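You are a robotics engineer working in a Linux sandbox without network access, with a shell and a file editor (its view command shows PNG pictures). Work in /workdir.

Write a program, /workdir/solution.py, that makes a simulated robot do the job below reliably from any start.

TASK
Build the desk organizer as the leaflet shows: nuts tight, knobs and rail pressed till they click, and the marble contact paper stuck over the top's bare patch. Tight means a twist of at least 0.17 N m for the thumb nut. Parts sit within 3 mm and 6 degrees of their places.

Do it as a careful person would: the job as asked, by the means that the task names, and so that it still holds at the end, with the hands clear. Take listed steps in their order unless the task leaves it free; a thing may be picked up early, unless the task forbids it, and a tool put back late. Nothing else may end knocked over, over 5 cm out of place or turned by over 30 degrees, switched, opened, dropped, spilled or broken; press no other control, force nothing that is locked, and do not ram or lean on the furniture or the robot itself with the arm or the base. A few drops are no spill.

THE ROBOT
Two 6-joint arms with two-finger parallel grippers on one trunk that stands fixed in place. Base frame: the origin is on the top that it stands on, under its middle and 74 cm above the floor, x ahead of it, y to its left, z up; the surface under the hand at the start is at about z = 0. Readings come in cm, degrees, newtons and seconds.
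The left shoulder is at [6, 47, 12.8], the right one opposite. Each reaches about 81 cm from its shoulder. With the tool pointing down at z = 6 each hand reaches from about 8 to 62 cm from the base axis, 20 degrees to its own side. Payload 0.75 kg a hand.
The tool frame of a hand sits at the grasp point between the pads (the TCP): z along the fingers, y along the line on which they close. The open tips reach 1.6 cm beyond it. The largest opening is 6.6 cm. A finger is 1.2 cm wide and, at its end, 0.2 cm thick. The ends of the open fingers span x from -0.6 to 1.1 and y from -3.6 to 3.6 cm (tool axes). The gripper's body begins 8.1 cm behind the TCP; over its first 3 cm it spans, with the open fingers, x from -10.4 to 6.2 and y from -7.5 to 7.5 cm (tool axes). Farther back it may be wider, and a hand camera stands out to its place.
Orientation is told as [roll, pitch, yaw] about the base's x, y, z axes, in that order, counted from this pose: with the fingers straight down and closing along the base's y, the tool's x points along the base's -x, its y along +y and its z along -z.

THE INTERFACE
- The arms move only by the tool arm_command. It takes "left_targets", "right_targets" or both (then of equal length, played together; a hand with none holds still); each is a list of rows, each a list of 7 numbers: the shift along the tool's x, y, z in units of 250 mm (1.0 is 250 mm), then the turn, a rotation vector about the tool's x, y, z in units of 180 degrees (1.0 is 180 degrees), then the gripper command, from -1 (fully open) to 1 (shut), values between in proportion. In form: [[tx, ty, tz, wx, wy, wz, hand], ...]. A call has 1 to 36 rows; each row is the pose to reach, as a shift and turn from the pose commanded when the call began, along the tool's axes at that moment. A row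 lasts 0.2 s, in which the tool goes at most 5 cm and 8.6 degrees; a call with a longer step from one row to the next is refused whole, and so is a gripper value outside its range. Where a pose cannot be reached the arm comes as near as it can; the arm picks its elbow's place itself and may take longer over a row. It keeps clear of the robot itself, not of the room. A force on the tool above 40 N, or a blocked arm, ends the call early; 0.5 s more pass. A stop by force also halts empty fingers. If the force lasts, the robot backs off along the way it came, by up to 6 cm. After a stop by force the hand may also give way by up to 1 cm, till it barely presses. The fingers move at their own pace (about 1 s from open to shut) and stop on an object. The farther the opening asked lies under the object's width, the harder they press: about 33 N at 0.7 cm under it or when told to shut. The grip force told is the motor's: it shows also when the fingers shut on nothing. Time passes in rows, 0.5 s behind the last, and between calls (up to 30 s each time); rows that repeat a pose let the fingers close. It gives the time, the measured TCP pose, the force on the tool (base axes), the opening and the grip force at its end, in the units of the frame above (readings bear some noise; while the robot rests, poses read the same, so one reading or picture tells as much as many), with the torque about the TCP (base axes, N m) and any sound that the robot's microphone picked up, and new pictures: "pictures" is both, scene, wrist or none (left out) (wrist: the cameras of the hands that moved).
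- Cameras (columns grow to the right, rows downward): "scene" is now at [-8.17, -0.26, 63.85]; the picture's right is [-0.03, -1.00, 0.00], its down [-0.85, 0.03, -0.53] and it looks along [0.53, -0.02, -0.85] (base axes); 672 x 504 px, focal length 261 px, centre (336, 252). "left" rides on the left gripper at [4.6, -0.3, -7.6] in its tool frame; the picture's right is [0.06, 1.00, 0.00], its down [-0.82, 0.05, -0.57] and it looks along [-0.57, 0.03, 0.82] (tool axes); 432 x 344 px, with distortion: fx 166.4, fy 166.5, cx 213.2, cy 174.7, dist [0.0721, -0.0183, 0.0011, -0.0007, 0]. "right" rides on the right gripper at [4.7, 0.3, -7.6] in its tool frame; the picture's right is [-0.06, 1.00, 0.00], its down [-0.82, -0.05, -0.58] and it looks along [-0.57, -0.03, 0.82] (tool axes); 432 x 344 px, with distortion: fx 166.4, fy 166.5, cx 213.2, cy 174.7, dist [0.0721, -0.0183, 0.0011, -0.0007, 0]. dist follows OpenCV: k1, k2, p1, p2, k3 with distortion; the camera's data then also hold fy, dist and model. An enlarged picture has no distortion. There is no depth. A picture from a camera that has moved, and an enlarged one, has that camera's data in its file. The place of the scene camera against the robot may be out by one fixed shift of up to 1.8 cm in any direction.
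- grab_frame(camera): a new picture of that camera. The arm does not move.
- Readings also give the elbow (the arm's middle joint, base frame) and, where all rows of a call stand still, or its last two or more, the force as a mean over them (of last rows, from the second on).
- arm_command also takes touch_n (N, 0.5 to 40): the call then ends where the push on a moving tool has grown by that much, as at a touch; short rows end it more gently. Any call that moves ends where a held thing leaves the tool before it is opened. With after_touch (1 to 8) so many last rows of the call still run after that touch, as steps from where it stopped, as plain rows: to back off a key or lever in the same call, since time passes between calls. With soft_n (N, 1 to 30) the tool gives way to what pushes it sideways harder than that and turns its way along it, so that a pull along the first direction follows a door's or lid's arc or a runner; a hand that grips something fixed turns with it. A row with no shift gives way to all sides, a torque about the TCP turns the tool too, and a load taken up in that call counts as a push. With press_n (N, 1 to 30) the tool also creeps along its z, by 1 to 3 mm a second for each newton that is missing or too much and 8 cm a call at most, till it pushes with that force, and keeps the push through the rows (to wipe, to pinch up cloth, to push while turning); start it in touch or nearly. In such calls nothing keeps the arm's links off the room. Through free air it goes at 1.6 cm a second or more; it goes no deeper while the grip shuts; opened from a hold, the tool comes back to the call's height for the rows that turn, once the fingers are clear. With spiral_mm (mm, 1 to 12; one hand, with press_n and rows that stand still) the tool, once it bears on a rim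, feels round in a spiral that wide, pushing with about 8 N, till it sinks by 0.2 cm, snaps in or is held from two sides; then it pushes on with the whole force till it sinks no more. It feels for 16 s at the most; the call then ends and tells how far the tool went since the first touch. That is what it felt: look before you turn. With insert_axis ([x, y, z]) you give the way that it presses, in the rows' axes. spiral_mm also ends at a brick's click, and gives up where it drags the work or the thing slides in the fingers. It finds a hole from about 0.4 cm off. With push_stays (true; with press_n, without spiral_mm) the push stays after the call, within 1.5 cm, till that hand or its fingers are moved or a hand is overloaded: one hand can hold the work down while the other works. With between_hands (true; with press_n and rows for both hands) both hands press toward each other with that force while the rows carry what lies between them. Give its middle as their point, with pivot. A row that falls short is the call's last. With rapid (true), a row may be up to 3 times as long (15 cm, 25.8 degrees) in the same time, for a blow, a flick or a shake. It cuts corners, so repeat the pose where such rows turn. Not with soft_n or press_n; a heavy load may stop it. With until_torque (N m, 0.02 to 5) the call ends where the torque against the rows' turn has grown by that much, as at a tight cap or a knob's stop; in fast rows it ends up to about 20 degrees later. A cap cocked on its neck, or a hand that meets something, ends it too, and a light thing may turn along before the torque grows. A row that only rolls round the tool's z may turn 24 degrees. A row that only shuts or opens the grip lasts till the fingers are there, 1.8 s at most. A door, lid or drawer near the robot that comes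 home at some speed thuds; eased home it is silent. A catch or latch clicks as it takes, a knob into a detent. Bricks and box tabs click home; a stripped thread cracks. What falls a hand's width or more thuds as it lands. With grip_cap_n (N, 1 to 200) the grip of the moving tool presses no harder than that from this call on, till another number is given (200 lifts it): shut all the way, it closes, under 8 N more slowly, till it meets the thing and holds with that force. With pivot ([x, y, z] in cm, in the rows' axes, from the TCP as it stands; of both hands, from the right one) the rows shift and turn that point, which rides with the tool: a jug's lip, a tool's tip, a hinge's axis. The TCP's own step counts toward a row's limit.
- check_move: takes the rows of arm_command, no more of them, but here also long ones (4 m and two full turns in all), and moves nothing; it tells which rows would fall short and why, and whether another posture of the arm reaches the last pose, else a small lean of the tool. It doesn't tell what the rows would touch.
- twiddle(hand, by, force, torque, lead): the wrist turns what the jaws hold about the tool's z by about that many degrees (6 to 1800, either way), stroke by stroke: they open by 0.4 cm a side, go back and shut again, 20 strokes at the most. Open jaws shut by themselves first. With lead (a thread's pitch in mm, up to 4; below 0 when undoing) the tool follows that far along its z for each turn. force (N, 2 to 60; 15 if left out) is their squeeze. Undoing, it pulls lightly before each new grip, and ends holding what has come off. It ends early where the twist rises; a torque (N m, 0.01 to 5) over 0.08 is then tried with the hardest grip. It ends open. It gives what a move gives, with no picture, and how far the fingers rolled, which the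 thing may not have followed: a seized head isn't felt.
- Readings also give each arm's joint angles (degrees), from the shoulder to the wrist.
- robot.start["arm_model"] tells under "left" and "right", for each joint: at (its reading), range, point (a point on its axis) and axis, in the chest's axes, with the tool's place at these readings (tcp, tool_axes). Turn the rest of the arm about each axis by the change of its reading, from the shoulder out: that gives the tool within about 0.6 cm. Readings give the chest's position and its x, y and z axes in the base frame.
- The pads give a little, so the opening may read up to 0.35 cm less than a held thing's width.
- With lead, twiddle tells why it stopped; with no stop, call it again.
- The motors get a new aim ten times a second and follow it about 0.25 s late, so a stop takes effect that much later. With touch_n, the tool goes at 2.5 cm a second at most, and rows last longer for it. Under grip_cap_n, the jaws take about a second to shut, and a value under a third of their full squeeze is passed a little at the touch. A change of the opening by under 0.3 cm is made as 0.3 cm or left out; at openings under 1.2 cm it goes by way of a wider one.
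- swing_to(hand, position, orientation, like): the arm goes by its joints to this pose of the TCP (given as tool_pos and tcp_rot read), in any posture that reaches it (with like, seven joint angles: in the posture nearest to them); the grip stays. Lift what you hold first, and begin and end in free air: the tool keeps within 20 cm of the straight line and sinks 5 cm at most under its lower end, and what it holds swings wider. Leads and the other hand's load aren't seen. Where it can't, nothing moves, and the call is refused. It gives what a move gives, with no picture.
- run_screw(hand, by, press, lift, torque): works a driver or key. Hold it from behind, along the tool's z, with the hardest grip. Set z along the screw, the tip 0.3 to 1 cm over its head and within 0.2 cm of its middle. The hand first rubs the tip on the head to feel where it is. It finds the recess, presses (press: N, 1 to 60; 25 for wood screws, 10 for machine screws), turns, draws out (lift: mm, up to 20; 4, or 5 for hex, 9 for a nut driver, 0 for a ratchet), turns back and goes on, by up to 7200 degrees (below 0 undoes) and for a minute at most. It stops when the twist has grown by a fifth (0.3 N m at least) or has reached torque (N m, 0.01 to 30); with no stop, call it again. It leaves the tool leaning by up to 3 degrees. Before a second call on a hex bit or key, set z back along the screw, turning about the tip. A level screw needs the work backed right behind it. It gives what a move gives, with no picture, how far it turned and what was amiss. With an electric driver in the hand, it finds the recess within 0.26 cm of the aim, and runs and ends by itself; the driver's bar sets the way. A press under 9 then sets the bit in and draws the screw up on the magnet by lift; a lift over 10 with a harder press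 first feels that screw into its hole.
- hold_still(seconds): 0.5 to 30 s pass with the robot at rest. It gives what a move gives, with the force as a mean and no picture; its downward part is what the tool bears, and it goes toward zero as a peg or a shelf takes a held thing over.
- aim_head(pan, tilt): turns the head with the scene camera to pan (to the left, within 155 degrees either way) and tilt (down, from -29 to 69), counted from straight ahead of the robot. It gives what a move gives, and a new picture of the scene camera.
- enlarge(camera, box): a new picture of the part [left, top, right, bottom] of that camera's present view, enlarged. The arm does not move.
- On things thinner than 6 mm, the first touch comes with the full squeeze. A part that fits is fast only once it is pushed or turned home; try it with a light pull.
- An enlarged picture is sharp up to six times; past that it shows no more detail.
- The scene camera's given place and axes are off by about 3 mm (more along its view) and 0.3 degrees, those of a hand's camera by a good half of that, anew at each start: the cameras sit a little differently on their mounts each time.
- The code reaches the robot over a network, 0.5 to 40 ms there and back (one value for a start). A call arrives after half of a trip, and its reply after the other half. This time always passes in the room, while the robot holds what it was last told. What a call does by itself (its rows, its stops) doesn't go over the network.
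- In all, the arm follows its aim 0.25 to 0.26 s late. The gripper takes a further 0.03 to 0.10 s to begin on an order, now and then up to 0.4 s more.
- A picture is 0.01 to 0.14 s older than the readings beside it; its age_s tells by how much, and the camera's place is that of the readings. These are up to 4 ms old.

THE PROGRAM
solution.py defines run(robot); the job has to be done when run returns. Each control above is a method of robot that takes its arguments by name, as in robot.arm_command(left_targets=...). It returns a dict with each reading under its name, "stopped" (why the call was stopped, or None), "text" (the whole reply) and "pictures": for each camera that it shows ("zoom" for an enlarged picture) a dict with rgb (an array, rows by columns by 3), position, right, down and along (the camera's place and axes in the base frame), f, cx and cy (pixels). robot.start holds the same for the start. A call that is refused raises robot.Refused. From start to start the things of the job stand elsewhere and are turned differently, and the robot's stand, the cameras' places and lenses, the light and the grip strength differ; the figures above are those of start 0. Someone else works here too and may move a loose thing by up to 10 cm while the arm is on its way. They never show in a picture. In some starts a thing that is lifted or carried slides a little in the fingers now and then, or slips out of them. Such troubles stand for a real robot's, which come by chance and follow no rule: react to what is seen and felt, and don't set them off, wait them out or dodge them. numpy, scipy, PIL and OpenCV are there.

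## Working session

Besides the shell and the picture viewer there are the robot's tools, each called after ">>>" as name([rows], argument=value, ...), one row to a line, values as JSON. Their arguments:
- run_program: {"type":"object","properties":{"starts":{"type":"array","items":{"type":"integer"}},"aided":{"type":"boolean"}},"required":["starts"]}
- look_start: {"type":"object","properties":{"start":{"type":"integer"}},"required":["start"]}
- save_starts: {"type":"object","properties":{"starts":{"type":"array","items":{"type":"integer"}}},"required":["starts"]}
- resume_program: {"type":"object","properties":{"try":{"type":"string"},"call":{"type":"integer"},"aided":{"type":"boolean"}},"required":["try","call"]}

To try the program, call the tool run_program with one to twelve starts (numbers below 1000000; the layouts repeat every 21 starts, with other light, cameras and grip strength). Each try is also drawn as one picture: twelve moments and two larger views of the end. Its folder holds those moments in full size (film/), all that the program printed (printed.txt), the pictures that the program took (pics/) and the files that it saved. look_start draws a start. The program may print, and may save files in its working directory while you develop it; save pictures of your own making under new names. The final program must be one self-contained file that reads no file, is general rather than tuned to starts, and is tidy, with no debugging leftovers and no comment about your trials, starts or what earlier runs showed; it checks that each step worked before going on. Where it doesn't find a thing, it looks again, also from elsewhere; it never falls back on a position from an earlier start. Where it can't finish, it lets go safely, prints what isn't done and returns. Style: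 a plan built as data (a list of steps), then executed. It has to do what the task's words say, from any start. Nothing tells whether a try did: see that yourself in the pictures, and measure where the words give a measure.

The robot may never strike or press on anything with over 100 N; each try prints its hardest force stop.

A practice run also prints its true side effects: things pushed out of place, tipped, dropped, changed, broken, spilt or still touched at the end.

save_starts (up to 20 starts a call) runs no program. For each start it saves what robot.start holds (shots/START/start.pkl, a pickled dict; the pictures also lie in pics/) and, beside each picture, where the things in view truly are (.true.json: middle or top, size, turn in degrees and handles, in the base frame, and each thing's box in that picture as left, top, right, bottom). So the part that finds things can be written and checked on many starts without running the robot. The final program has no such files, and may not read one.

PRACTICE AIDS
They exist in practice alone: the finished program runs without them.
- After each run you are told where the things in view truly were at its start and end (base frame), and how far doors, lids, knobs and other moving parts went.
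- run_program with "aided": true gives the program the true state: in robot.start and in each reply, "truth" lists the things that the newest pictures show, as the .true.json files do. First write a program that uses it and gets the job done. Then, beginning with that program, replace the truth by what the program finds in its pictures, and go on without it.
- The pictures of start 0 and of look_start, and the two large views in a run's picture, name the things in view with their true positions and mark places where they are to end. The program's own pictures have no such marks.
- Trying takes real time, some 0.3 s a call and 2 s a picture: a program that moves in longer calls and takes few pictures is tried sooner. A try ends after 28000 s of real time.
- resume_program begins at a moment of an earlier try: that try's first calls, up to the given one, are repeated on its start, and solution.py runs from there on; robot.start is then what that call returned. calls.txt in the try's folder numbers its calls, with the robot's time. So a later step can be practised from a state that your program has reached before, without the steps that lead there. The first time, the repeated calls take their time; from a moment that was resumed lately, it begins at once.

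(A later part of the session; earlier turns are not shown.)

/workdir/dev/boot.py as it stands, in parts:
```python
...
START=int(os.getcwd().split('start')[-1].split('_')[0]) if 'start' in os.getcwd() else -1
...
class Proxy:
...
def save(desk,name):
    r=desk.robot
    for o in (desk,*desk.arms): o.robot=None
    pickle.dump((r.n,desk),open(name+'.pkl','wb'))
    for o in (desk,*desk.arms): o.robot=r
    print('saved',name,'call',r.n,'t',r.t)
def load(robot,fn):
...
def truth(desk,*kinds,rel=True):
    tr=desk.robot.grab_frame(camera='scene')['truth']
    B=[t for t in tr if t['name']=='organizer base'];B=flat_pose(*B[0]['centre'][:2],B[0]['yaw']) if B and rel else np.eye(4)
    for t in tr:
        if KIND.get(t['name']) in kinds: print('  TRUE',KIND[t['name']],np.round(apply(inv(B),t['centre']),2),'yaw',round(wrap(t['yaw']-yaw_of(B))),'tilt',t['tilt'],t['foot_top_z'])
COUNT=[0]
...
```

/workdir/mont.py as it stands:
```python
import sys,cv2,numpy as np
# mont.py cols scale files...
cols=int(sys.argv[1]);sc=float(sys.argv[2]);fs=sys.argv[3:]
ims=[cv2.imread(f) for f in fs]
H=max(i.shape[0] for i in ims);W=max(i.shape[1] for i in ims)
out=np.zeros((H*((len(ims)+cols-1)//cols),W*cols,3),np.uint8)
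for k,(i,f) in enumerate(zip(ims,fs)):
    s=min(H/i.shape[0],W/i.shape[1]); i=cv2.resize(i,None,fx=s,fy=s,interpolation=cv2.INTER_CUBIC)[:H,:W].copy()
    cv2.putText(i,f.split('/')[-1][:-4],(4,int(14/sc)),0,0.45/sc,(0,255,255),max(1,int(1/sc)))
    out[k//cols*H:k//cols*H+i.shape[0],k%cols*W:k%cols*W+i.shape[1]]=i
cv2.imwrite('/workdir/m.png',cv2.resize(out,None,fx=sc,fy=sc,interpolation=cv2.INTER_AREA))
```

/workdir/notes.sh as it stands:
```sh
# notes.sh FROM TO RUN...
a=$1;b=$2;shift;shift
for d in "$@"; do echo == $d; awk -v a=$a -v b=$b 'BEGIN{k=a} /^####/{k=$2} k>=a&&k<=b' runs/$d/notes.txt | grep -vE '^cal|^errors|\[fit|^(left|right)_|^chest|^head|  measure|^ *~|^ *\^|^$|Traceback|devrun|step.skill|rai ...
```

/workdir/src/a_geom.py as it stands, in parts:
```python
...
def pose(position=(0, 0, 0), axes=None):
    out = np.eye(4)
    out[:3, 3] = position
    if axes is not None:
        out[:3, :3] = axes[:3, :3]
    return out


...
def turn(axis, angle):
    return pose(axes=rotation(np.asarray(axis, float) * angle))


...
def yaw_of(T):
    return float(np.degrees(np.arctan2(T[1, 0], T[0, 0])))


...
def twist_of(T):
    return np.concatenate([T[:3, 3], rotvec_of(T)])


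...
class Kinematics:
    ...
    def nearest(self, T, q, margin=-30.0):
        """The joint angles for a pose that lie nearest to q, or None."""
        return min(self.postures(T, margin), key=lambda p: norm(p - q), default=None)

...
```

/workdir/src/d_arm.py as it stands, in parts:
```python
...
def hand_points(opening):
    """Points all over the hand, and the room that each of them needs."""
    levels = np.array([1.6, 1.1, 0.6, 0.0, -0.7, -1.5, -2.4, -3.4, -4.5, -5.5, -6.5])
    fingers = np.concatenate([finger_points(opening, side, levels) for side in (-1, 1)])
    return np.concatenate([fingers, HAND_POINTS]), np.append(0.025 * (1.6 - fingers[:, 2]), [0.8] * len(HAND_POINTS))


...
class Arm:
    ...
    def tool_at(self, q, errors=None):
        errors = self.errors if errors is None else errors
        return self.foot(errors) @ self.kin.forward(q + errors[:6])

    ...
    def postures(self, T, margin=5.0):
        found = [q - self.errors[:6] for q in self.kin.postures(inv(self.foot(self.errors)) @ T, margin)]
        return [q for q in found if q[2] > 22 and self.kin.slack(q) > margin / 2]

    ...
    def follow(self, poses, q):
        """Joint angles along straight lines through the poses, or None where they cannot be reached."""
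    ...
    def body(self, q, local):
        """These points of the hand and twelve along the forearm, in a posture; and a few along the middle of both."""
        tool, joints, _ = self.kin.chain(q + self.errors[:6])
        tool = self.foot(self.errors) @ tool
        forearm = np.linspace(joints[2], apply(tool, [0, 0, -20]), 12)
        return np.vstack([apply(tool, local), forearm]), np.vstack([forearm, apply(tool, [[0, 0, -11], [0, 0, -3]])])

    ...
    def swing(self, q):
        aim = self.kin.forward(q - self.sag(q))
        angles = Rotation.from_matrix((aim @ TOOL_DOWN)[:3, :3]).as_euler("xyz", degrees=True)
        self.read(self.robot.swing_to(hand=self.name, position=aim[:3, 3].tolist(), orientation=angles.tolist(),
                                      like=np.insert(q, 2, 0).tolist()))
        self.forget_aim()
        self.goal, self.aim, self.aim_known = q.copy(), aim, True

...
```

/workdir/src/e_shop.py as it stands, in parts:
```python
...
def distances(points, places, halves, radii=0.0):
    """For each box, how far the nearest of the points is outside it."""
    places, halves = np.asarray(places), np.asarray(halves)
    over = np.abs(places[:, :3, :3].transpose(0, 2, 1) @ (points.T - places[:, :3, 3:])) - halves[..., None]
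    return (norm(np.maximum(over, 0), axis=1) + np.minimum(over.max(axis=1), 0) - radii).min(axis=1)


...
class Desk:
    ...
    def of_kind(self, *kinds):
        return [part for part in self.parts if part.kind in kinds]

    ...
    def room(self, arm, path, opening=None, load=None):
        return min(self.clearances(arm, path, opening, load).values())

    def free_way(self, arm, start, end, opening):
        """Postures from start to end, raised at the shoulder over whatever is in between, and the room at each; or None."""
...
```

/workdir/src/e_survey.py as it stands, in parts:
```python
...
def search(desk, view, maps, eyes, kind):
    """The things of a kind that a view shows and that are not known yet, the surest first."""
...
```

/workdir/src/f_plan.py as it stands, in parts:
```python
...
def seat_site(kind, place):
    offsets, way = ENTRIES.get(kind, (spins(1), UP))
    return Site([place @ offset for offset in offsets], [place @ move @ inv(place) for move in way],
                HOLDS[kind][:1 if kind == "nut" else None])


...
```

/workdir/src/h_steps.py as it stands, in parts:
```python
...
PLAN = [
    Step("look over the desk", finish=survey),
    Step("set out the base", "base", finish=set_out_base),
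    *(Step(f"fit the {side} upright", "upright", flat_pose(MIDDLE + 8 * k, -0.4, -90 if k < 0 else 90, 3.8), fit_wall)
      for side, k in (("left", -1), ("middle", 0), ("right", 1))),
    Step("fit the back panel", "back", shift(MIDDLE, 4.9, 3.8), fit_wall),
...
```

```bash
cd /workdir; sh notes.sh 14 14 045_start10 | head -30 | cut -c1-150; grep -n "out of reach" runs/045_start10/log.txt | head -3 | cut -c1-500;  sh notes.sh 12 17 045_start0 | grep -v ' way\|lined' | cut -c1-130
```

```text
== 045_start10
#### 14 press the left knob in call 1049 t 1330.2 real 2191 cpu 132
leg knob True right 3.08 .44 [38.7 45.21 64.25 26.74 78.41 74.2] [90.59 54.83 56.72 -65.4 81.15 108.65] []
 gripped knob 1.61 [-.01 -.02 .09 -.23 -.02 -.12]
 File "/workdir/src/g_skills.py", line 13, in approach
 desk.travel(stop.arm, path[-1], opening, rest=1)
 File "/workdir/src/e_shop.py", line 359, in travel
 arm.play(path, np.interp(rooms, [1.5, 4.5], [8, 24]), rest)
 File "/workdir/src/d_arm.py", line 193, in play
d_arm.Trouble: the right arm was stopped: it fell short
 TRUE knob [-8.03 -9.64 9.] yaw -180 tilt 90 [7.9, 10.0]
 TRUE knob [9.74 14.77 1.3] yaw 75 tilt 0 [.0, 2.6]
 File "/workdir/src/g_skills.py", line 13, in approach
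 desk.travel(stop.arm, path[-1], opening, rest=1)
 File "/workdir/src/e_shop.py", line 359, in travel
 arm.play(path, np.interp(rooms, [1.5, 4.5], [8, 24]), rest)
 File "/workdir/src/d_arm.py", line 193, in play
d_arm.Trouble: the right arm was stopped: it fell short
 TRUE knob [-8.04 -9.34 8.6] yaw -180 tilt 89 [7.6, 9.7]
 TRUE knob [9.74 14.77 1.3] yaw 75 tilt 0 [.0, 2.6]
 File "/workdir/src/g_skills.py", line 13, in approach
 desk.travel(stop.arm, path[-1], opening, rest=1)
 File "/workdir/src/e_shop.py", line 359, in travel
 arm.play(path, np.interp(rooms, [1.5, 4.5], [8, 24]), rest)
 File "/workdir/src/d_arm.py", line 193, in play
d_arm.Trouble: the right arm was stopped: it fell short
 TRUE knob [-7.84 -9.44 8.9] yaw -180 tilt 89 [7.9, 10.0]
 TRUE knob [9.74 14.77 1.3] yaw 75 tilt 0 [.0, 2.6]
 File "/workdir/src/g_skills.py", line 13, in approach
 desk.travel(stop.arm, path[-1], opening, rest=1)
1061:1061 t1347.6 arm_command {'right_targets': 31}  right hand out of reach, approached as far as the arm can: row 28 (row 28: the arm would meet the robot's body; short by 1.3 cm and 1.0 degrees) | right joints allow a turn about the tool's z of: [60.0, -280.0]
1071:1071 t1360.5 arm_command {'right_targets': 27}  right hand out of reach, approached as far as the arm can: row 24 (row 24: the arm would meet the robot's body; short by 1.3 cm and 1.0 degrees) | right joints allow a turn about the tool's z of: [60.0, -280.0]
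1081:1081 t1373.2 arm_command {'right_targets': 27}  right hand out of reach, approached as far as the arm can: row 24 (row 24: the arm would meet the robot's body; short by 1.6 cm and 2.0 degrees) | right joints allow a turn about the tool's z of: [60.0, -280.0]
== 045_start0
#### 12 slide the left drawer in call 1018 t 1325.8 real 2563 cpu 110
leg drawer False right 8.35 .0 [6.22 6.66 106.81 4.79 65.63 4.11] [75.48 26.62 76.28 4.87 75.94 33.38] []
 gripped drawer 4.65 [-.04 .02 -.03 -.06 -.01 .23]
leg drawer True left 5.33 .0 [95.26 26.05 132.04 47.26 -73.86 75.] [66.07 21.37 92.95 -.26 66.7 -19.77] ['knob']
park knob [19.55 10.15] [24.5 21.]
 gripped knob 1.6 [-.02 -.05 .06 -.2 -.02 .06]
leg drawer True left 1.33 .0 [95.26 26.05 132.04 47.26 -73.86 75.] [66.07 21.37 92.95 -.26 66.7 -19.77] []
 gripped drawer .85 [.06 -.05 .13 .25 -.14 .1]
 seen [-.18 .66 11.16 .23 .08 .08]
 seen [.19 .24 10.39 -.37 4.86 .06]
 seen [.14 .23 7.52 -.14 .18 -.28]
 sits drawer [.21 4.46 .47] .94
reach drawer right 1.82 [82.55 42.3 62.31 -26.28 71.65 -3.34] []
reach drawer right 1.09 [86.37 46.31 67.47 -49.04 69.91 12.86] []
 sits drawer [.07 -.04 .57] .94
 TRUE drawer [-7.52 -.21 4.] yaw 0 tilt 90 [1.6, 6.3]
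 TRUE drawer [33.61 10.86 4.9] yaw 168 tilt 0 [.0, 9.7]
#### 13 slide the right drawer in call 1095 t 1441.7 real 2731 cpu 125
leg drawer True right 4.49 2.29 [39.34 9.06 129.11 -79.54 35.61 -62.29] [79.87 23. 100.66 -43.47 56.5 102.65] []
 gripped drawer .3 [.13 .06 .08 -.47 .25 .61]
 seen [-.08 .42 11.32 1.23 -.27 -.03]
 seen [.33 .31 10.39 .1 5.28 .07]
 seen [.15 .41 7.34 -.09 .44 -.31]
 sits drawer [.36 6.58 .8] .9
reach drawer right 1.83 [83.13 26.49 90.59 -29.09 61.35 4.32] []
reach drawer right 1.07 [85.54 32.62 93.82 -53.82 62.27 23.89] []
 sits drawer [.13 -.11 .44] .94
 TRUE drawer [-7.52 -.21 4.] yaw 0 tilt 90 [1.6, 6.3]
 TRUE drawer [.69 -.14 4.] yaw 0 tilt 90 [1.6, 6.3]
#### 14 press the left knob in call 1139 t 1506.8 real 2822 cpu 129
leg knob True left 2.32 .44 [71.4 14.09 118.88 -29.93 65.73 -45.36] [86.35 25.83 113.8 -76.71 63.6 152.14] []
 gripped knob 1.62 [-.04 .01 .07 .06 -.08 -.28]
 seen [-.02 .12 1.91 .5 1.37 .31]
 seen [.13 -.02 .9 .5 -2.67 -.11]
reach top right .22 [62.14 44.33 47.81 5.17 72.03 -2.63] []
 seen [-.19 .02 .89 .43 2.04 -.31]
 feel [-.13 -.08 .24]
 felt [-.13 -.08 .24]
 press 5 [25.67 7.13 4.61] [-1.6, -1.2, -2.6] 
 press 8 [25.72 7.08 4.57] [-4.4, .6, -2.5] 
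 press 11 [25.81 7.07 4.65] [-5.2, .0, -.5] 
 press 14 [25.85 7.04 4.69] [-7.1, -.3, -.5] 
 press 17 [25.91 7.03 4.68] [-8.5, -6.6, -2.2] heard: snap
 seen [-.15 -.05 -.05 -1.59 4.13 -.56]
 sits knob [.14 -.25 1.37] .96
 TRUE knob [-28.6 21.73 1.3] yaw 112 tilt 0 [.0, 2.6]
 TRUE knob [-7.2 -5.53 4.] yaw 0 tilt 90 [2.7, 5.2]
#### 15 press the right knob in call 1192 t 1571.8 real 2939 cpu 133
 tried knob .49 [52.31 29.16 2.] [('knob', .95), ('nut', .37)]
leg knob True left 2.38 1.0 [2.93 42.83 75.22 44.59 79.2 63.09] [82.84 43.84 69.38 -46.82 82.4 94.16] []
 gripped knob 1.62 [-.07 .06 .09 -.05 . -.1]
 seen [.15 .17 2.03 .77 1.29 .11]
 seen [-.37 -. .65 -.18 7.09 .28]
reach top right .0 [58.07 40.46 54.06 5.26 84.68 -6.98] []
 seen [.1 -.04 .97 -.59 -5.21 -.17]
 feel [-.12 -.02 .27]
 felt [-.12 -.02 .27]
 press 5 [26.26 -1.29 4.72] [-1.3, -4.4, -1.0] 
 press 8 [26.31 -1.3 4.71] [-4.3, -11.8, -.8] 
 press 11 [26.35 -1.32 4.72] [-5.3, -9.8, -.2] 
 press 14 [26.37 -1.34 4.72] [-7.1, -4.4, -.7] 
 press 17 [26.46 -1.32 4.74] [-8.8, -4.3, .2] heard: snap
 seen [-.37 -. -.22 .26 5.19 .01]
 sits knob [.22 -.23 2.25] .95
 TRUE knob [.71 -5.54 4.] yaw 0 tilt 90 [2.8, 5.2]
 TRUE knob [-7.2 -5.53 4.] yaw 0 tilt 90 [2.7, 5.2]
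#### 16 set the tall cup in call 1258 t 1640.2 real 3076 cpu 139
leg tall cup True right .0 .0 [60.91 -19.2 138.34 4.91 59.77 -1.27] [47.3 23.11 82.92 4.93 73.01 -2.72] []
 gripped tall cup 4.3 [.07 .02 .1 .4 .32 -.38]
 seen [.14 -.21 1.66 -.52 -.14 .48]
 seen [-. .01 .57 -.26 -.18 .23]
 feel [-.07 -.11 .13]
 felt [-.07 -.11 .13]
 sits tall cup [.1 -.01 2.77] .98
 TRUE tall cup [12.57 2.95 5.6] yaw -29 tilt 3 [1.0, 10.2]
#### 17 set the short cup in call 1291 t 1679.8 real 3128 cpu 141
leg short cup True right 1.07 .11 [83.6 7.05 120.09 7.27 36.75 -10.29] [53.79 11.27 111.59 2.4 41.27 5.35] []
 gripped short cup 4.25 [-. -.02 .03 .29 -.03 .15]
 seen [.05 -.11 1.71 -.55 .16 -.1]
 seen [-.02 -.03 .79 .11 .14 -.29]
 feel [-.12 -.11 .35]
 felt [-.12 -.11 .35]
 sits short cup [.06 -.12 1.15] .96
 TRUE short cup [12.47 -2.86 3.3] yaw -40 tilt 0 [1.0, 5.5]
```

```bash
cd /workdir; for s in 0 1 9 10; do echo $s; grep -n "gone\|####\|tried knob\|park" runs/045_start$s/notes.txt | cut -c1-90 | sed 's/ real.*//' | awk '/####/{printf "[%s] ", $2; next} {print}' ; done | head -c 3500; ls runs/045_start9 runs/045_start9/film; cat runs/045_start9/printed.txt | tail -5
```

```text
0
[0] 119:  tried knob 0.94 [17.99 11.43  2.  ] [('knob', 0.93)]
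[1] [2] [3] [4] [5] [6] [7] [8] 494:park drawer [ 48.57 -29.06] [ 42.5 -42. ]
[9] [10] 597:park drawer [ 32.27 -45.64] [ 45.5 -33. ]
[11] [12] 1097:park knob [19.55 10.15] [24.5 21. ]
[13] [14] [15] 1267:  tried knob 0.49 [52.31 29.16  2.  ] [('knob', 0.95), ('nut', 0.37)]
[16] [17] 1
[0] 128:  tried knob 0.91 [ 18.22 -17.19   2.  ] [('knob', 0.96)]
131:  tried knob 0.89 [22.95 15.69  2.  ] [('knob', 0.94)]
[1] 175:park knob [25.47 16.88] [17. 24.]
[2] [3] [4] [5] [6] [7] [8] [9] [10] [11] 815:gone {'drawer'}
9
[0] 149:  tried knob 0.77 [49.93 -2.05  2.  ] [('knob', 0.91)]
152:  tried knob 0.73 [51.82 24.21  2.  ] [('knob', 0.92)]
[1] [2] [3] [4] [5] [6] [7] [8] [9] [10] 642:park drawer [ 39.65 -44.35] [ 21.5 -42. ]
[11] [12] [13] [14] 1331:  tried knob 0.41 [58.21 26.41  2.  ] [('knob', 0.67), ('nut', 0.3)]
1365:  tried knob 0.47 [59.78 27.77  2.  ] [('knob', 0.63)]
1429:  tried knob 0.58 [59.56 27.35  2.  ] [('knob', 0.52), ('nut', 0.46)]
[15] 1515:  tried knob 0.45 [58.23 26.24  2.  ] [('nut', 0.35), ('knob', 0.54)]
1520:  tried knob 0.26 [ 68.89 -56.36   2.  ] [('nut', 0.35), ('knob', 0.36)]
1545:  tried knob 0.33 [ 42.1  -56.53   2.  ] [('knob', 0.13), ('nut', 0.15)]
1550:  tried knob 0.32 [ 32.42 -56.3    2.  ] [('knob', 0.28), ('nut', 0.23)]
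1553:  tried knob 0.28 [ 35.88 -56.3    2.  ] [('knob', 0.21)]
1556:  tried knob 0.25 [ 38.18 -56.76   2.  ] [('knob', 0.16)]
1584:  tried knob 0.46 [58.23 26.24  2.  ] [('nut', 0.36), ('knob', 0.55)]
1589:  tried knob 0.26 [ 68.6  -56.66   2.  ] [('nut', 0.44), ('knob', 0.31)]
1612:  tried knob 0.29 [ 31.95 -56.79   2.  ] [('knob', 0.16)]
1617:  tried knob 0.29 [ 42.79 -55.41   2.  ] [('knob', 0.08), ('nut', 0.06)]
1620:  tried knob 0.29 [ 37.25 -56.56   2.  ] [('knob', 0.16)]
1648:  tried knob 0.46 [58.23 26.24  2.  ] [('nut', 0.37), ('knob', 0.5)]
1653:  tried knob 0.26 [ 68.6  -56.36   2.  ] [('nut', 0.42), ('knob', 0.2)]
1678:  tried knob 0.36 [ 40.95 -56.55   2.  ] [('knob', 0.2), ('nut', 0.15)]
1683:  tried knob 0.32 [ 37.04 -56.55   2.  ] [('knob', 0.23), ('nut', 0.1)]
1688:  tried knob 0.32 [ 31.96 -56.55   2.  ] [('knob', 0.21), ('nut', 0.12)]
1693:  tried knob 0.29 [ 28.5  -56.55   2.  ] [('knob', 0.16), ('nut', 0.12)]
1721:  tried knob 0.46 [58.23 26.24  2.  ] [('nut', 0.35), ('knob', 0.53)]
1726:  tried knob 0.29 [ 69.1  -56.01   2.  ] [('knob', 0.32), ('nut', 0.44)]
1751:  tried knob 0.37 [ 40.95 -56.54   2.  ] [('knob', 0.21), ('nut', 0.11)]
1754:  tried knob 0.26 [ 31.95 -56.54   2.  ] [('knob', 0.25)]
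1782:  tried knob 0.46 [58.23 26.24  2.  ] [('nut', 0.36), ('knob', 0.56)]
1787:  tried knob 0.28 [ 68.6  -56.36   2.  ] [('nut', 0.37), ('knob', 0.3)]
1812:  tried knob 0.42 [ 42.09 -56.54   2.  ] [('knob', 0.1), ('nut', 0.21)]
1817:  tried knob 0.32 [ 26.65 -56.54   2.  ] [('knob', 0.2), ('nut', 0.1)]
1822:  tried knob 0.31 [ 31.95 -56.54   2.  ] [('knob', 0.26), ('nut', 0.2)]
1825:  tried knob 0.29 [ 37.02 -56.54   2.  ] [('knob', 0.18)]
1828:  tried knob 0.26 [ 29.42 -56.31   2.  ] [('knob', 0.14)]
10
[0] 126:  tried knob 0.77 [40.23 -7.96  2.  ] [('knob', 0.95)]
129:  tried knob 0.72 [ 44.48 -10.09   2.  ] [('knob', 0.94)]
[1] [2] [3] [4] [5] [6] [7] [8] [9] [10] [11] [12] 946:park short cup [15.01  4.25] [ 9.5 27. ]
[13] [14] 1171:park knob [ 27.94 -53.79] [ 27.5 -42. ]
runs/045_start9:
calls.txt
end.pkl
film
film.png
fits
log.txt
notes.txt
pics
printed.txt
rec
s0.pkl
s1.pkl
s10.pkl
s11.pkl
s12.pkl
s13.pkl
s14.pkl
s15.pkl
s2.pkl
s3.pkl
s4.pkl
s5.pkl
s6.pkl
s7.pkl
s8.pkl
s9.pkl
snap
solution.py

runs/045_start9/film:
00_0s.png
01_111s.png
02_273s.png
03_494s.png
04_802s.png
05_1000s.png
06_1367s.png
07_1540s.png
08_1696s.png
09_1739s.png
10_1927s.png
11_2003s.png
press the right knob in FAILED no knob is in sight and within reach call 1525
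press the right knob in FAILED no knob is in sight and within reach call 1572
NOT DONE 15 press the right knob in
saved end call 1575 t 2002.5
real 3214 cpu 185
```

```bash
cd /workdir; cat > /tmp/a.py <<'E'
import sys,pickle;sys.path.insert(0,'/workdir/dev')
from util import *
for s in (0,9):
  for k in range(1,16):
    n,d=pickle.load(open(f'/workdir/runs/045_start{s}/s{k}.pkl','rb'))
    print(s,k,[np.round(p.pose[:3,3],1).tolist() for p in d.of_kind('knob')], [(p.kind,np.round(p.pose[:2,3],1).tolist()) for p in d.of_kind('block','rail')] if k==1 else '')
E
python3 /tmp/a.py; awk '/#### 14/,/#### 15/' runs/045_start9/notes.txt | grep -E "fit|measure knob|leg" | head -30 | cut -c1-120; python3 mont.py 2 1 runs/045_start9/film/00_0s.png runs/045_start9/film/07_1540s.png
```

```text
0 1 [[19.5, 10.2, -0.0]] [('block', [46.7, -0.0]), ('rail', [49.5, -5.6])]
0 2 [[19.5, 10.2, -0.0]] 
0 3 [[19.5, 10.2, -0.0]] 
0 4 [[19.5, 10.2, -0.0]] 
0 5 [[19.5, 10.2, -0.0]] 
0 6 [[19.5, 10.2, -0.0]] 
0 7 [[19.5, 10.2, -0.0]] 
0 8 [[19.5, 10.2, -0.0]] 
0 9 [[19.5, 10.2, -0.0]] 
0 10 [[19.5, 10.2, -0.0]] 
0 11 [[19.5, 10.2, -0.0]] 
0 12 [[19.5, 10.2, -0.0]] 
0 13 [[24.5, 21.0, 0.0]] 
0 14 [[24.5, 21.0, 0.0]] 
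0 15 [[28.4, 7.1, 4.0]] 
9 1 [[53.1, 23.6, -0.0], [51.2, -2.9, -0.0]] [('block', [44.8, 2.2]), ('rail', [44.8, 17.2])]
9 2 [[53.1, 23.6, -0.0], [51.2, -2.9, -0.0]] 
9 3 [[53.1, 23.6, -0.0], [51.2, -2.9, -0.0]] 
9 4 [[53.1, 23.6, -0.0], [51.2, -2.9, -0.0]] 
9 5 [[53.1, 23.6, -0.0], [51.2, -2.9, -0.0]] 
9 6 [[53.1, 23.6, -0.0], [51.2, -2.9, -0.0]] 
9 7 [[53.1, 23.6, -0.0], [51.2, -2.9, -0.0]] 
9 8 [[53.1, 23.6, -0.0], [51.2, -2.9, -0.0]] 
9 9 [[53.1, 23.6, -0.0], [51.2, -2.9, -0.0]] 
9 10 [[53.1, 23.6, -0.0], [51.2, -2.9, -0.0]] 
9 11 [[53.1, 23.6, -0.0], [51.2, -2.9, -0.0]] 
9 12 [[53.1, 23.6, -0.0], [51.2, -2.9, -0.0]] 
9 13 [[53.1, 23.6, -0.0], [51.2, -2.9, -0.0]] 
9 14 [[53.1, 23.6, -0.0], [51.2, -2.9, -0.0]] 
9 15 [[21.6, 12.0, 3.9]] 
  [fit 445 call 1226]
  [fit 446 call 1227]
  [fit 447 call 1227]
  [fit 448 call 1228]
  measure knob 0.93 [131] [-0.01 -0.   -0.    0.   -0.    0.  ]
  [fit 449 call 1228]
  measure knob 0.92 [130] [-0. -0. -0.  0. -0.  0.]
leg knob True left 2.13 0.44 [ 38.19  43.6   66.74 -31.22  74.22 -70.78] [ 97.75  20.17 125.32 -72.09  65.   126.68] []
  [fit 450 call 1231]
  measure knob 0.0 [53, 4] [0. 0. 0. 0. 0. 0.]
  [fit 452 call 1234]
  measure knob 0.23 [0, 120] [ 0.17 -0.14  0.   -0.   -0.   -0.  ]
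  [fit 454 call 1236]
  measure knob 0.13 [0, 120] [ 0.07  0.22  0.   -0.    0.   -0.  ]
  [fit 456 call 1238]
  measure knob 0.67 [120, 0] [0.57 0.38 0.   0.   0.   0.  ]
  [fit 458 call 1238]
  [fit 461 call 1243]
  [fit 462 call 1244]
  [fit 463 call 1244]
  [fit 464 call 1245]
  measure knob 0.95 [130] [ 0.  0. -0. -0. -0.  0.]
  [fit 465 call 1245]
  measure knob 0.78 [136] [-0.38  0.02 -0.   -0.    0.   -0.  ]
leg knob True left 2.42 0.44 [ 12.84  35.95  80.91  29.99  43.78 116.63] [ 97.75  20.17 125.33 -72.1   64.99 126.68] []
  [fit 466 call 1248]
  measure knob 0.53 [52, 124] [-0.73 -0.21  0.   -0.   -0.   -0.  ]
  [fit 468 call 1251]
  measure knob 0.18 [0, 120] [ 0.14  0.15  0.   -0.   -0.   -0.  ]
  [fit 470 call 1253]
```

View /workdir/m.png

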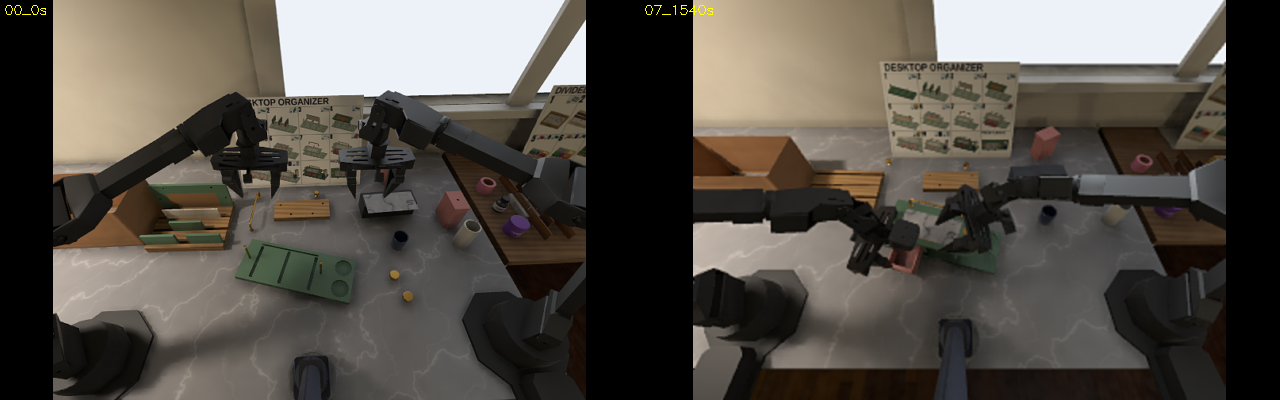

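```bash
cd /workdir; python3 mont.py 3 0.7 runs/045_start9/fits/{448,449,450,451,456,457}.jpg; sed -n 1226,1234p runs/045_start9/log.txt | cut -c1-200
```

```text
1226 t1687.9 enlarge {'camera': 'scene', 'box': [228, 241, 401, 370]}  
1227 t1687.9 enlarge {'camera': 'scene', 'box': [424, 213, 567, 320]}  
1228 t1687.9 enlarge {'camera': 'scene', 'box': [234, 160, 357, 252]}  
1229 t1694.6 arm_command {'left_targets': 20}  left joints allow a turn about the tool's z of: [100.0, -240.0]
1230 t1694.6 enlarge {'camera': 'left', 'box': [176, 96, 258, 161]}  
1231 t1694.6 enlarge {'camera': 'scene', 'box': [199, 168, 295, 240]}  
1232 t1694.6 enlarge {'camera': 'left', 'box': [133, 62, 301, 195]}  
1233 t1694.6 enlarge {'camera': 'left', 'box': [159, 275, 246, 344]}  
1234 t1694.6 enlarge {'camera': 'scene', 'box': [263, 195, 359, 267]}  
```

View /workdir/m.png

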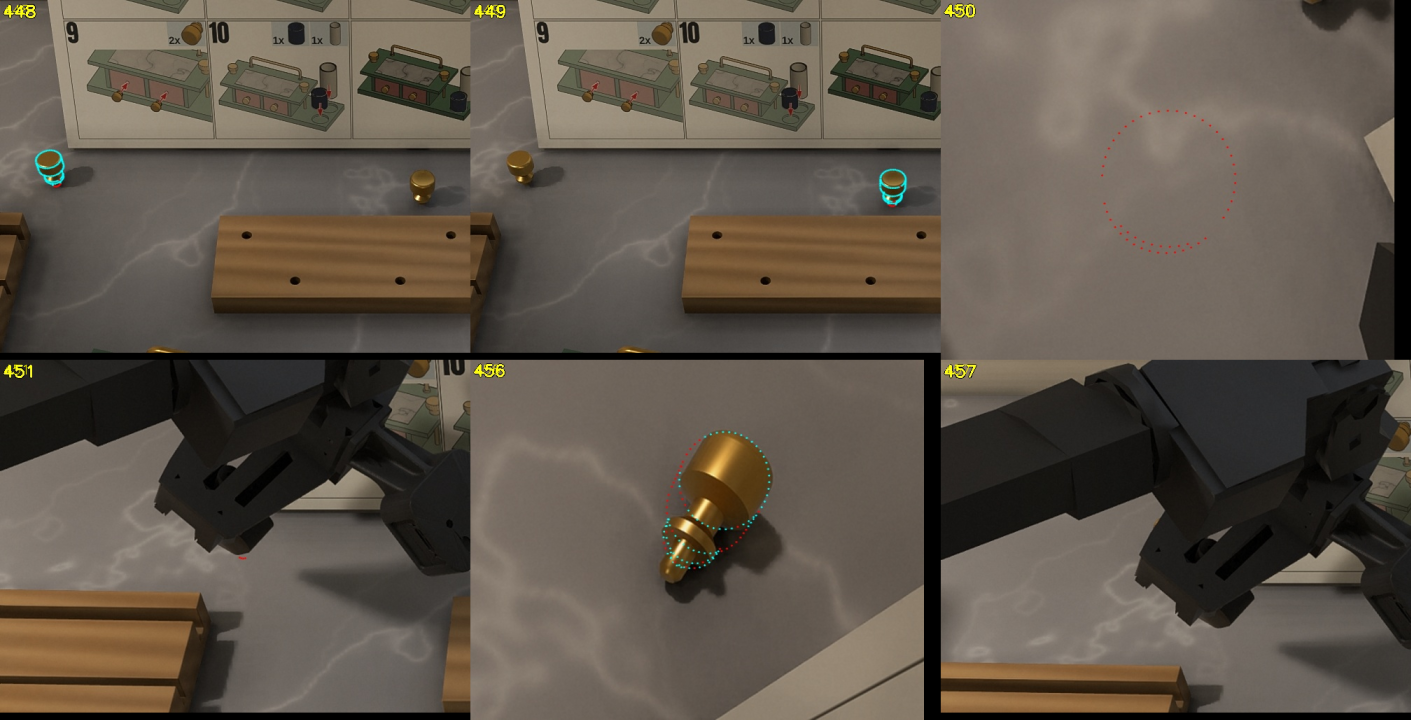

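```bash
cd /workdir; sed -i "s/if KIND.get(t\['name'\]) in kinds:/if KIND.get(t['name'],'-') in kinds:/" dev/boot.py; cat dev/util.py | head -22; cat > solution.py <<'E'
import sys;sys.path.insert(0,'/workdir/dev')
from devrun import *
import re
def run(robot):
    desk=Desk(robot);rng=np.random.default_rng(START)
    for a in desk.arms: a.swing(Arm.REST)
    arm=desk.arms[START%2];out=[];n=0
    while n<14:
        p=[rng.uniform(24,30),rng.uniform(-12,12),rng.uniform(14,22)]
        T=pose(p,turn(EZ,rng.uniform(-100,100))@turn(EY,-rng.uniform(0,85))@turn(EZ,rng.choice([0,90,180,270])+rng.uniform(-20,20))@TOOL_DOWN)
        qs=[q for q in arm.postures(T,12) if q[4]>15 and desk.room(arm,[q])>4]
        if not qs: continue
        try: arm.swing(qs[0])
        except robot.Refused as e: continue
        n+=1
        for k in range(10):
            d=np.array([-rng.uniform(8,25),rng.uniform(-10,10),rng.uniform(4,25)-p[2]])
            aims=[pose(d*(j+1)/36)@arm.aim for j in range(36)]
            rows=[(twist_of(inv(arm.aim)@A)/[25,25,25,180,180,180]).tolist()+[-1] for A in aims]
            r=robot.check_move(**{arm.name+'_targets':rows})
            out.append((arm.name,arm.q.copy(),aims,r['text']))
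    pickle.dump(out,open('probe.pkl','wb'));save(Desk(Proxy(robot)),'d')
    print(out[0][3][:600]);print(out[15][3][:600])
E
```

```text
import sys,pickle,json,glob,os;sys.path.insert(0,'/workdir/src')
from h_steps import *
np.set_printoptions(precision=3,suppress=True,linewidth=200)
def tool(r,h): return pose(r[h+'_tool_pos'],Rotation.from_euler('xyz',r[h+'_tcp_rot'],degrees=True).as_matrix())@TOOL_DOWN
def draw(ss,x,sc=1,im=None,gain=1):
    v=ss[0].view
    if im is None: im=cv2.resize(np.clip(v.rgb[...,::-1]*float(gain),0,255).astype(np.uint8),None,fx=sc,fy=sc,interpolation=cv2.INTER_CUBIC).copy()
    for s in ss:
        if not s.count: continue
        uv=(v.pixels(apply(s.relative(x),s.points))+.5)*sc-.5
        for p,t in zip(uv,s.trust): cv2.circle(im,tuple(int(round(a*16)) for a in p),12,(255,255,0) if t>.4 else (0,0,255),-1,cv2.LINE_AA,4)
    return im
def mont(ims,cols,W=None,fn='/workdir/m.png'):
    W=W or 1344//cols; H=int(W*.78)
    out=np.zeros((H*((len(ims)+cols-1)//cols),W*cols,3),np.uint8)
    for k,i in enumerate(ims):
        s=min(H/i.shape[0],W/i.shape[1]); i=cv2.resize(i,None,fx=s,fy=s,interpolation=cv2.INTER_AREA if s<1 else cv2.INTER_CUBIC)[:H,:W]
        out[k//cols*H:k//cols*H+i.shape[0],k%cols*W:k%cols*W+i.shape[1]]=i
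    cv2.imwrite(fn,out)
def label(im,t):
    im=np.ascontiguousarray(im);s=im.shape[1]/600
    cv2.putText(im,t,(4,int(22*s)),0,0.7*s,(0,0,0),4);cv2.putText(im,t,(4,int(22*s)),0,0.7*s,(0,255,255),2 if s>.8 else 1);return im
```

>>> run_program(starts=[0,1], aided=true)

```text
start 0: the program ran to its end; ended at 39 s after 156 calls; force stops 0; side effects: none; picture: runs/046_start0/film.png
truly, at the start (base frame, cm): organizer base middle [32.0, 0.7, 4.2], turned -87.0 degrees; short upright middle [27.4, 40.1, 3.6], turned -81.0 degrees; short upright middle [29.4, 27.7, 3.6], turned -81.0 degrees; short upright middle [32.9, 34.6, 3.6], turned -81.0 degrees; back panel middle [37.5, 35.4, 3.6], turned -81.0 degrees; top panel middle [42.0, 36.1, 6.6], turned -81.0 degrees; little drawer middle [48.3, -28.7, 4.9], turned 103.0 degrees; little drawer middle [32.0, -45.2, 4.9], turned -179.0 degrees; tall cup middle [16.0, -27.1, 4.5], turned -104.0 degrees; short cup middle [8.9, -7.8, 2.3], turned -84.0 degrees; marble contact paper middle [35.8, -26.8, 6.0], turned -98.0 degrees; thumb nut middle [22.2, -8.1, 1.1], turned 173.0 degrees; thumb nut middle [63.0, -26.9, 1.1], turned 103.0 degrees; drawer knob middle [53.0, 30.0, 1.3], turned 25.0 degrees; drawer knob middle [19.3, 10.4, 1.3], turned 72.0 degrees; brass rail middle [49.3, -5.3, 2.1], turned 46.0 degrees
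truly, at the end (base frame, cm): organizer base middle [32.0, 0.7, 4.2], turned -87.0 degrees; short upright middle [27.4, 40.1, 3.6], turned -81.0 degrees; short upright middle [29.4, 27.7, 3.6], turned -81.0 degrees; short upright middle [32.9, 34.6, 3.6], turned -81.0 degrees; back panel middle [37.5, 35.4, 3.6], turned -81.0 degrees; top panel middle [42.0, 36.1, 6.6], turned -81.0 degrees; little drawer middle [48.3, -28.7, 4.9], turned 103.0 degrees; little drawer middle [32.0, -45.2, 4.9], turned -179.0 degrees; tall cup middle [16.0, -27.1, 4.5], turned -104.0 degrees; short cup middle [8.9, -7.8, 2.3], turned -84.0 degrees; marble contact paper middle [35.8, -26.8, 6.0], turned -98.0 degrees; thumb nut middle [22.2, -8.1, 1.1], turned 173.0 degrees; thumb nut middle [63.0, -26.9, 1.1], turned 103.0 degrees; drawer knob middle [53.0, 30.0, 1.3], turned 25.0 degrees; drawer knob middle [19.3, 10.4, 1.3], turned 72.0 degrees; brass rail middle [49.3, -5.3, 2.1], turned 46.0 degrees
saved d call 0 t 0
every row is in reach
every row is in reach

start 1: the program ran to its end; ended at 44 s after 156 calls; force stops 0; side effects: none; picture: runs/046_start1/film.png
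truly, at the start (base frame, cm): organizer base middle [22.9, 2.7, 4.2], turned -12.0 degrees; short upright middle [24.3, 39.0, 3.6], turned -82.0 degrees; short upright middle [26.0, 26.5, 3.6], turned -82.0 degrees; short upright middle [29.7, 33.4, 3.6], turned -82.0 degrees; back panel middle [34.3, 34.0, 3.6], turned -82.0 degrees; top panel middle [38.8, 34.6, 6.6], turned -82.0 degrees; little drawer middle [57.3, -35.6, 4.9], turned -36.0 degrees; little drawer middle [49.2, -16.9, 4.9], turned 100.0 degrees; tall cup middle [13.6, -23.3, 4.5], turned 164.0 degrees; short cup middle [29.6, -42.4, 2.3], turned -7.0 degrees; marble contact paper middle [36.6, -23.1, 6.0], turned -96.0 degrees; thumb nut middle [20.5, -43.4, 1.1], turned 21.0 degrees; thumb nut middle [38.6, -42.3, 1.1], turned 145.0 degrees; drawer knob middle [20.2, -16.5, 1.3], turned -84.0 degrees; drawer knob middle [25.0, 16.9, 1.3], turned -5.0 degrees; brass rail middle [50.3, 24.1, 2.1], turned 96.0 degrees
truly, at the end (base frame, cm): organizer base middle [22.9, 2.7, 4.2], turned -12.0 degrees; short upright middle [24.3, 39.0, 3.6], turned -82.0 degrees; short upright middle [26.0, 26.5, 3.6], turned -82.0 degrees; short upright middle [29.7, 33.4, 3.6], turned -82.0 degrees; back panel middle [34.3, 34.0, 3.6], turned -82.0 degrees; top panel middle [38.8, 34.6, 6.6], turned -82.0 degrees; little drawer middle [57.3, -35.6, 4.9], turned -36.0 degrees; little drawer middle [49.2, -16.9, 4.9], turned 100.0 degrees; tall cup middle [13.6, -23.3, 4.5], turned 164.0 degrees; short cup middle [29.6, -42.4, 2.3], turned -7.0 degrees; marble contact paper middle [36.6, -23.1, 6.0], turned -96.0 degrees; thumb nut middle [20.5, -43.4, 1.1], turned 21.0 degrees; drawer knob middle [20.2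, -16.5, 1.3], turned -84.0 degrees; drawer knob middle [25.0, 16.9, 1.3], turned -5.0 degrees; brass rail middle [50.3, 24.1, 2.1], turned 96.0 degrees; fittings block middle [45.8, 2.0, 0.9], turned -90.0 degrees
saved d call 0 t 0
every row is in reach
right hand would fall short: row 18, 19, 20, 21, 22, 23, 24, 25, 26, 27, 28, 29, 30, 31, 32, 33, 34, 35, 36 (row 18: the arm would meet the robot's body; short by 0.4 cm and 0.0 degrees; no clear posture reaches the last pose from here)
```

```bash
cd /workdir; cat > /tmp/a.py <<'E'
import sys,pickle,re;sys.path.insert(0,'/workdir/dev')
from util import *
rows=[]
for s in (0,1):
    n,d=pickle.load(open(f'/workdir/runs/046_start{s}/d.pkl','rb'))
    for name,q,aims,text in pickle.load(open(f'/workdir/runs/046_start{s}/probe.pkl','rb')):
        arm=d.arms[name=='right']
        m=re.search(r'\(row (\d+): ([^;]*);',text)
        k=int(m[1]) if m else 37
        hit=bool(m and 'body' in m[2])
        if k<2: continue
        for A in aims[:k-1]: q=arm.kin.nearest(A,q)
        local,_=hand_points(OPEN);pts,_=arm.body(q,local)
        fx=d.fixtures[6:]
        h=distances(pts[:-12],*zip(*fx));f=distances(pts[-12:],*zip(*fx))
        P,H=fx[h.argmin()];dd=np.array([distances(p[None],[P],[H])[0] for p in pts[:-12]])
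        rows.append((hit,h,f,local[dd.argmin()],pts[dd.argmin()],q))
pickle.dump(rows,open('/tmp/rows.pkl','wb'))
print(len(rows),sum(r[0] for r in rows))
for r in sorted([r for r in rows if r[0]],key=lambda r:-min(r[1].min()-.8,r[2].min()-3.8))[::3]: print(round(min(r[1].min()-.8,r[2].min()-3.8),1),*[np.round(x,1) for x in r[1:5]])
E
python3 /tmp/a.py
```

```text
Traceback (most recent call last):
  File "/tmp/a.py", line 13, in <module>
    local,_=hand_points(OPEN);pts,_=arm.body(q,local)
                                    ~~~~~~~~^^^^^^^^^
  File "/workdir/src/d_arm.py", line 126, in body
    tool, joints, _ = self.kin.chain(q + self.errors[:6])
                                     ~~^~~~~~~~~~~~~~~~~
TypeError: unsupported operand type(s) for +: 'NoneType' and 'float'
```

```bash
cd /workdir; sed -i 's/        if k<2: continue/        if k<2 or not hit: continue/; s/q=arm.kin.nearest(A,q)/q=arm.kin.nearest(A,q,-400)/' /tmp/a.py; python3 /tmp/a.py; python3 - <<'E'
import pickle,re,collections
c=collections.Counter()
for s in (0,1):
    for name,q,aims,text in pickle.load(open(f'/workdir/runs/046_start{s}/probe.pkl','rb')):
        m=re.search(r'\(row (\d+): ([^;]*);',text);c[re.sub(r'[-\d.]+','',m[2]) if m else 'ok']+=1
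print(c)
E
```

```text
82 82
-0.2 [13.   8.7  2.6] [22.7 16.3  3.6] [  2.8  -2.8 -23. ] [-3.   4.9 26.4]
-0.3 [9.1 6.1 1.7] [18.3 12.4  3.5] [  2.8  -2.8 -23. ] [-2.  4. 22.]
-0.5 [2.5 0.3 1. ] [16.6 13.8 15.3] [-3.   3.7 -5.5] [ 4.   1.6 11.3]
-0.7 [6.4 4.6 0.1] [27.8 21.6 12.1] [-10.4  -0.9 -10. ] [-1.8 -1.4 22.2]
-0.9 [ 6.3  2.6 -0.1] [20.6 15.3  9.7] [ -1.3  -7.5 -11.3] [-1.1 -1.9 18. ]
-1.1 [10.5  7.2 -0.3] [29.7 23.3 10.2] [-10.4  -2.6 -15.5] [-3.3 -0.6 27. ]
-1.1 [ 0.9 -0.3  0.8] [13.9  7.8  3.8] [-10.4   2.6 -15.5] [-3.1  3.5  7.2]
-1.3 [ 4.5 -0.5 -0.2] [18.7 12.2  5.1] [-10.4  -2.6 -11.8] [ 3.   1.  10.5]
-1.4 [ 5.  -0.6 -0. ] [19.6 13.3  8.2] [-10.4  -2.6 -10. ] [ 2.1  3.2 10.2]
-1.4 [ 6.5  0.  -0.6] [21.  14.5  5.5] [-10.4   2.6 -15.5] [-0.8  0.3 14.5]
-1.5 [ 1.1 -0.7  0.3] [14.1  7.9  3.3] [ -7.4   2.6 -15.5] [-2.6  3.1 10.2]
-1.6 [8.7 3.6 4.9] [18.2 12.   2.2] [-10.4  -2.6 -10. ] [ 5.9 -5.8 13.2]
-1.6 [ 7.7  2.4 -0.8] [22.3 15.8  2.6] [  2.8   2.8 -21.3] [-3.8  1.5 25.8]
-1.7 [ 9.3  4.9 -0.9] [19.7 13.3  2.4] [  2.8  -2.8 -23. ] [-3.1  0.8 23.5]
-1.8 [ 5.5 -0.  -1. ] [16.5 12.   9. ] [ 6.2 -1.4 -9.8] [-1.3 -1.2 15.4]
-1.8 [10.1  5.7 -1. ] [26.3 19.8  8.3] [ 3.  -7.5 -9.7] [-2.7 -0.2 20.8]
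-1.9 [ 2.  -1.1  0.4] [15.7  9.2  3.6] [ -8.9  -2.6 -13.7] [ 2.3 -2.7  9.2]
-1.9 [ 1.8 -1.1  0.9] [18.8 17.1 16.7] [-0.2  3.6  1.6] [ 2.3 -2.7  7.2]
-1.9 [10.8  4.3 -1.1] [25.3 18.8  4.3] [-10.4   2.6 -15.5] [-3.  -1.2 18.8]
-2.1 [11.4  6.1 -1.3] [22.1 15.6  2. ] [  2.8  -0.9 -23. ] [-4.5  1.  25.5]
-2.2 [ 6.8  3.4 -1.4] [16.7 10.2  2.2] [  2.8  -0.9 -23. ] [-2.9  0.6 20.1]
-2.4 [ 6.3  1.9 -1.6] [20.2 14.3  8.4] [-10.4   2.6 -15.5] [-2.7 -0.7 18.4]
-2.4 [13.8  8.3 -1.6] [29.7 23.2  1.4] [  2.8   2.8 -21.3] [-6.8  0.7 33.2]
-2.5 [ 6.9  1.1 -1.1] [17.  10.5  1.3] [  2.8   2.8 -21.3] [-3.8 -1.2 23.7]
-2.5 [ 9.5  4.3 -1.7] [24.4 17.9  2.3] [ -0.1   2.8 -23. ] [-5.2 -0.6 28.7]
-2.6 [15.8  9.4 -1.8] [30.3 23.8  2.6] [-10.4  -0.9 -15.5] [-4.5 -0.5 24. ]
-2.7 [13.2  7.  -1.9] [32.2 25.8  3.4] [ -5.8   2.6 -15.5] [-6.2 -0.4 31.2]
-2.7 [10.   3.5 -1.9] [20.7 14.7  5.3] [ -7.4   2.6 -15.5] [-4.   0.4 21.1]
Counter({'ok': 174, "the arm would meet the robot's body": 82, 'joint  at its end ( is at the shoulder)': 18, 'the arm is stretched': 6})
```

```bash
cd /workdir; sed -n 1069,1073p runs/045_start10/log.txt | cut -c1-300; sed -n 1071p runs/045_start10/calls.txt | cut -c1-300; cat > /tmp/a.py <<'E'
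import sys,pickle,re;sys.path.insert(0,'/workdir/dev')
from util import *
n,d=pickle.load(open('/workdir/runs/045_start10/s14.pkl','rb'))
arm=d.right;print(d.base.pose[:2,3],yaw_of(d.base.pose),arm.errors[:6])
q=np.array([90.59,54.83,56.72,-65.4,81.15,108.65]);T=arm.tool_at(q)
place=d.base.pose@PLAN[14].seat;site=seat_site('knob',place)
qe=arm.follow([site.way[-1]@T],q)[-1]
for q,room in d.free_way(arm,Arm.REST,qe,1.6)[-10:]:
    pts,_=arm.body(q,hand_points(OPEN)[0]);fx=d.fixtures[6:]
    print(q.round(0),round(room,1),arm.tool_at(q)[:3,3].round(1),distances(pts[:-12],*zip(*fx)).round(1),distances(pts[-12:],*zip(*fx)).round(1),pts[:-12,2].min().round(1))
E
python3 /tmp/a.py; python3 mont.py 1 1.5 runs/045_start10/snap/$(ls runs/045_start10/snap | grep fail.png | tail -1)
```

```text
1069 t1354.5 enlarge {'camera': 'scene', 'box': [404, 268, 500, 340]}  
1070 t1354.5 enlarge {'camera': 'scene', 'box': [326, 188, 422, 260]}  
1071 t1360.5 arm_command {'right_targets': 27}  right hand out of reach, approached as far as the arm can: row 24 (row 24: the arm would meet the robot's body; short by 1.3 cm and 1.0 degrees) | right joints allow a turn about the tool's z of: [60.0, -280.0]
1072 t1360.5 enlarge {'camera': 'scene', 'box': [237, 198, 437, 348]}  
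1073 t1360.5 grab_frame {'camera': 'scene'}  taken
1071 1360.5 s arm_command
[30.736  1.153] -90.55703684850279 [-1.05  -0.386  0.014  3.629 -1.374 -0.153]
[ 62.  26.  66. -46.  92.  79.] 5.0 [ 41.3 -12.1  21.2] [32.  30.5 29.9 24.2 30.2 46.6] [37.9 34.5 31.3 38.5 48.3 42.1] 18.9
[ 66.  29.  65. -48.  91.  83.] 5.0 [39.7 -8.9 20. ] [29.3 27.8 26.8 26.5 31.7 49.3] [35.3 31.6 28.5 41.1 50.  42.7] 17.7
[ 70.  32.  64. -51.  90.  86.] 5.0 [37.8 -5.9 18.7] [26.5 25.  23.5 28.4 33.5 52.1] [32.6 28.6 25.6 43.9 52.  43.4] 16.6
[ 74.  35.  63. -53.  89.  90.] 5.0 [35.6 -2.9 17.5] [23.5 22.1 20.1 30.7 35.7 54.7] [30.  25.6 22.5 47.1 54.3 44.2] 15.5
[ 78.  38.  61. -55.  88.  94.] 3.7 [33.1 -0.1 16.1] [20.3 18.9 16.4 33.2 38.2 56.6] [27.  22.6 19.3 50.4 57.1 44.9] 14.3
[ 82.  41.  60. -57.  87.  98.] 3.7 [30.3  2.6 14.8] [16.9 15.5 12.6 36.2 41.2 58.3] [23.8 19.1 16.  53.9 60.1 45.6] 13.1
[ 86.  43.  59. -60.  86. 102.] 4.3 [27.2  5.1 13.4] [13.3 12.1  8.9 39.5 44.4 59.9] [20.7 15.7 12.6 57.7 63.4 46.3] 11.7
[ 90.  46.  57. -62.  85. 106.] 2.9 [23.8  7.3 11.9] [ 9.6  8.6  5.4 43.  47.9 61.4] [18.2 12.7  8.9 61.5 66.9 47. ] 10.1
[ 94.  49.  56. -64.  84. 110.] 1.3 [20.2  9.2 10.4] [ 6.3  5.3  3.4 46.9 51.7 62.7] [16.2 10.4  5.1 63.9 70.1 47.7] 8.5
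[ 94.  55.  56. -64.  84. 110.] -0.1 [20.3  8.7  4.7] [ 3.   2.2  3.8 47.9 51.7 62.4] [10.6  5.3  4.  64.  69.7 47.9] 2.9
```

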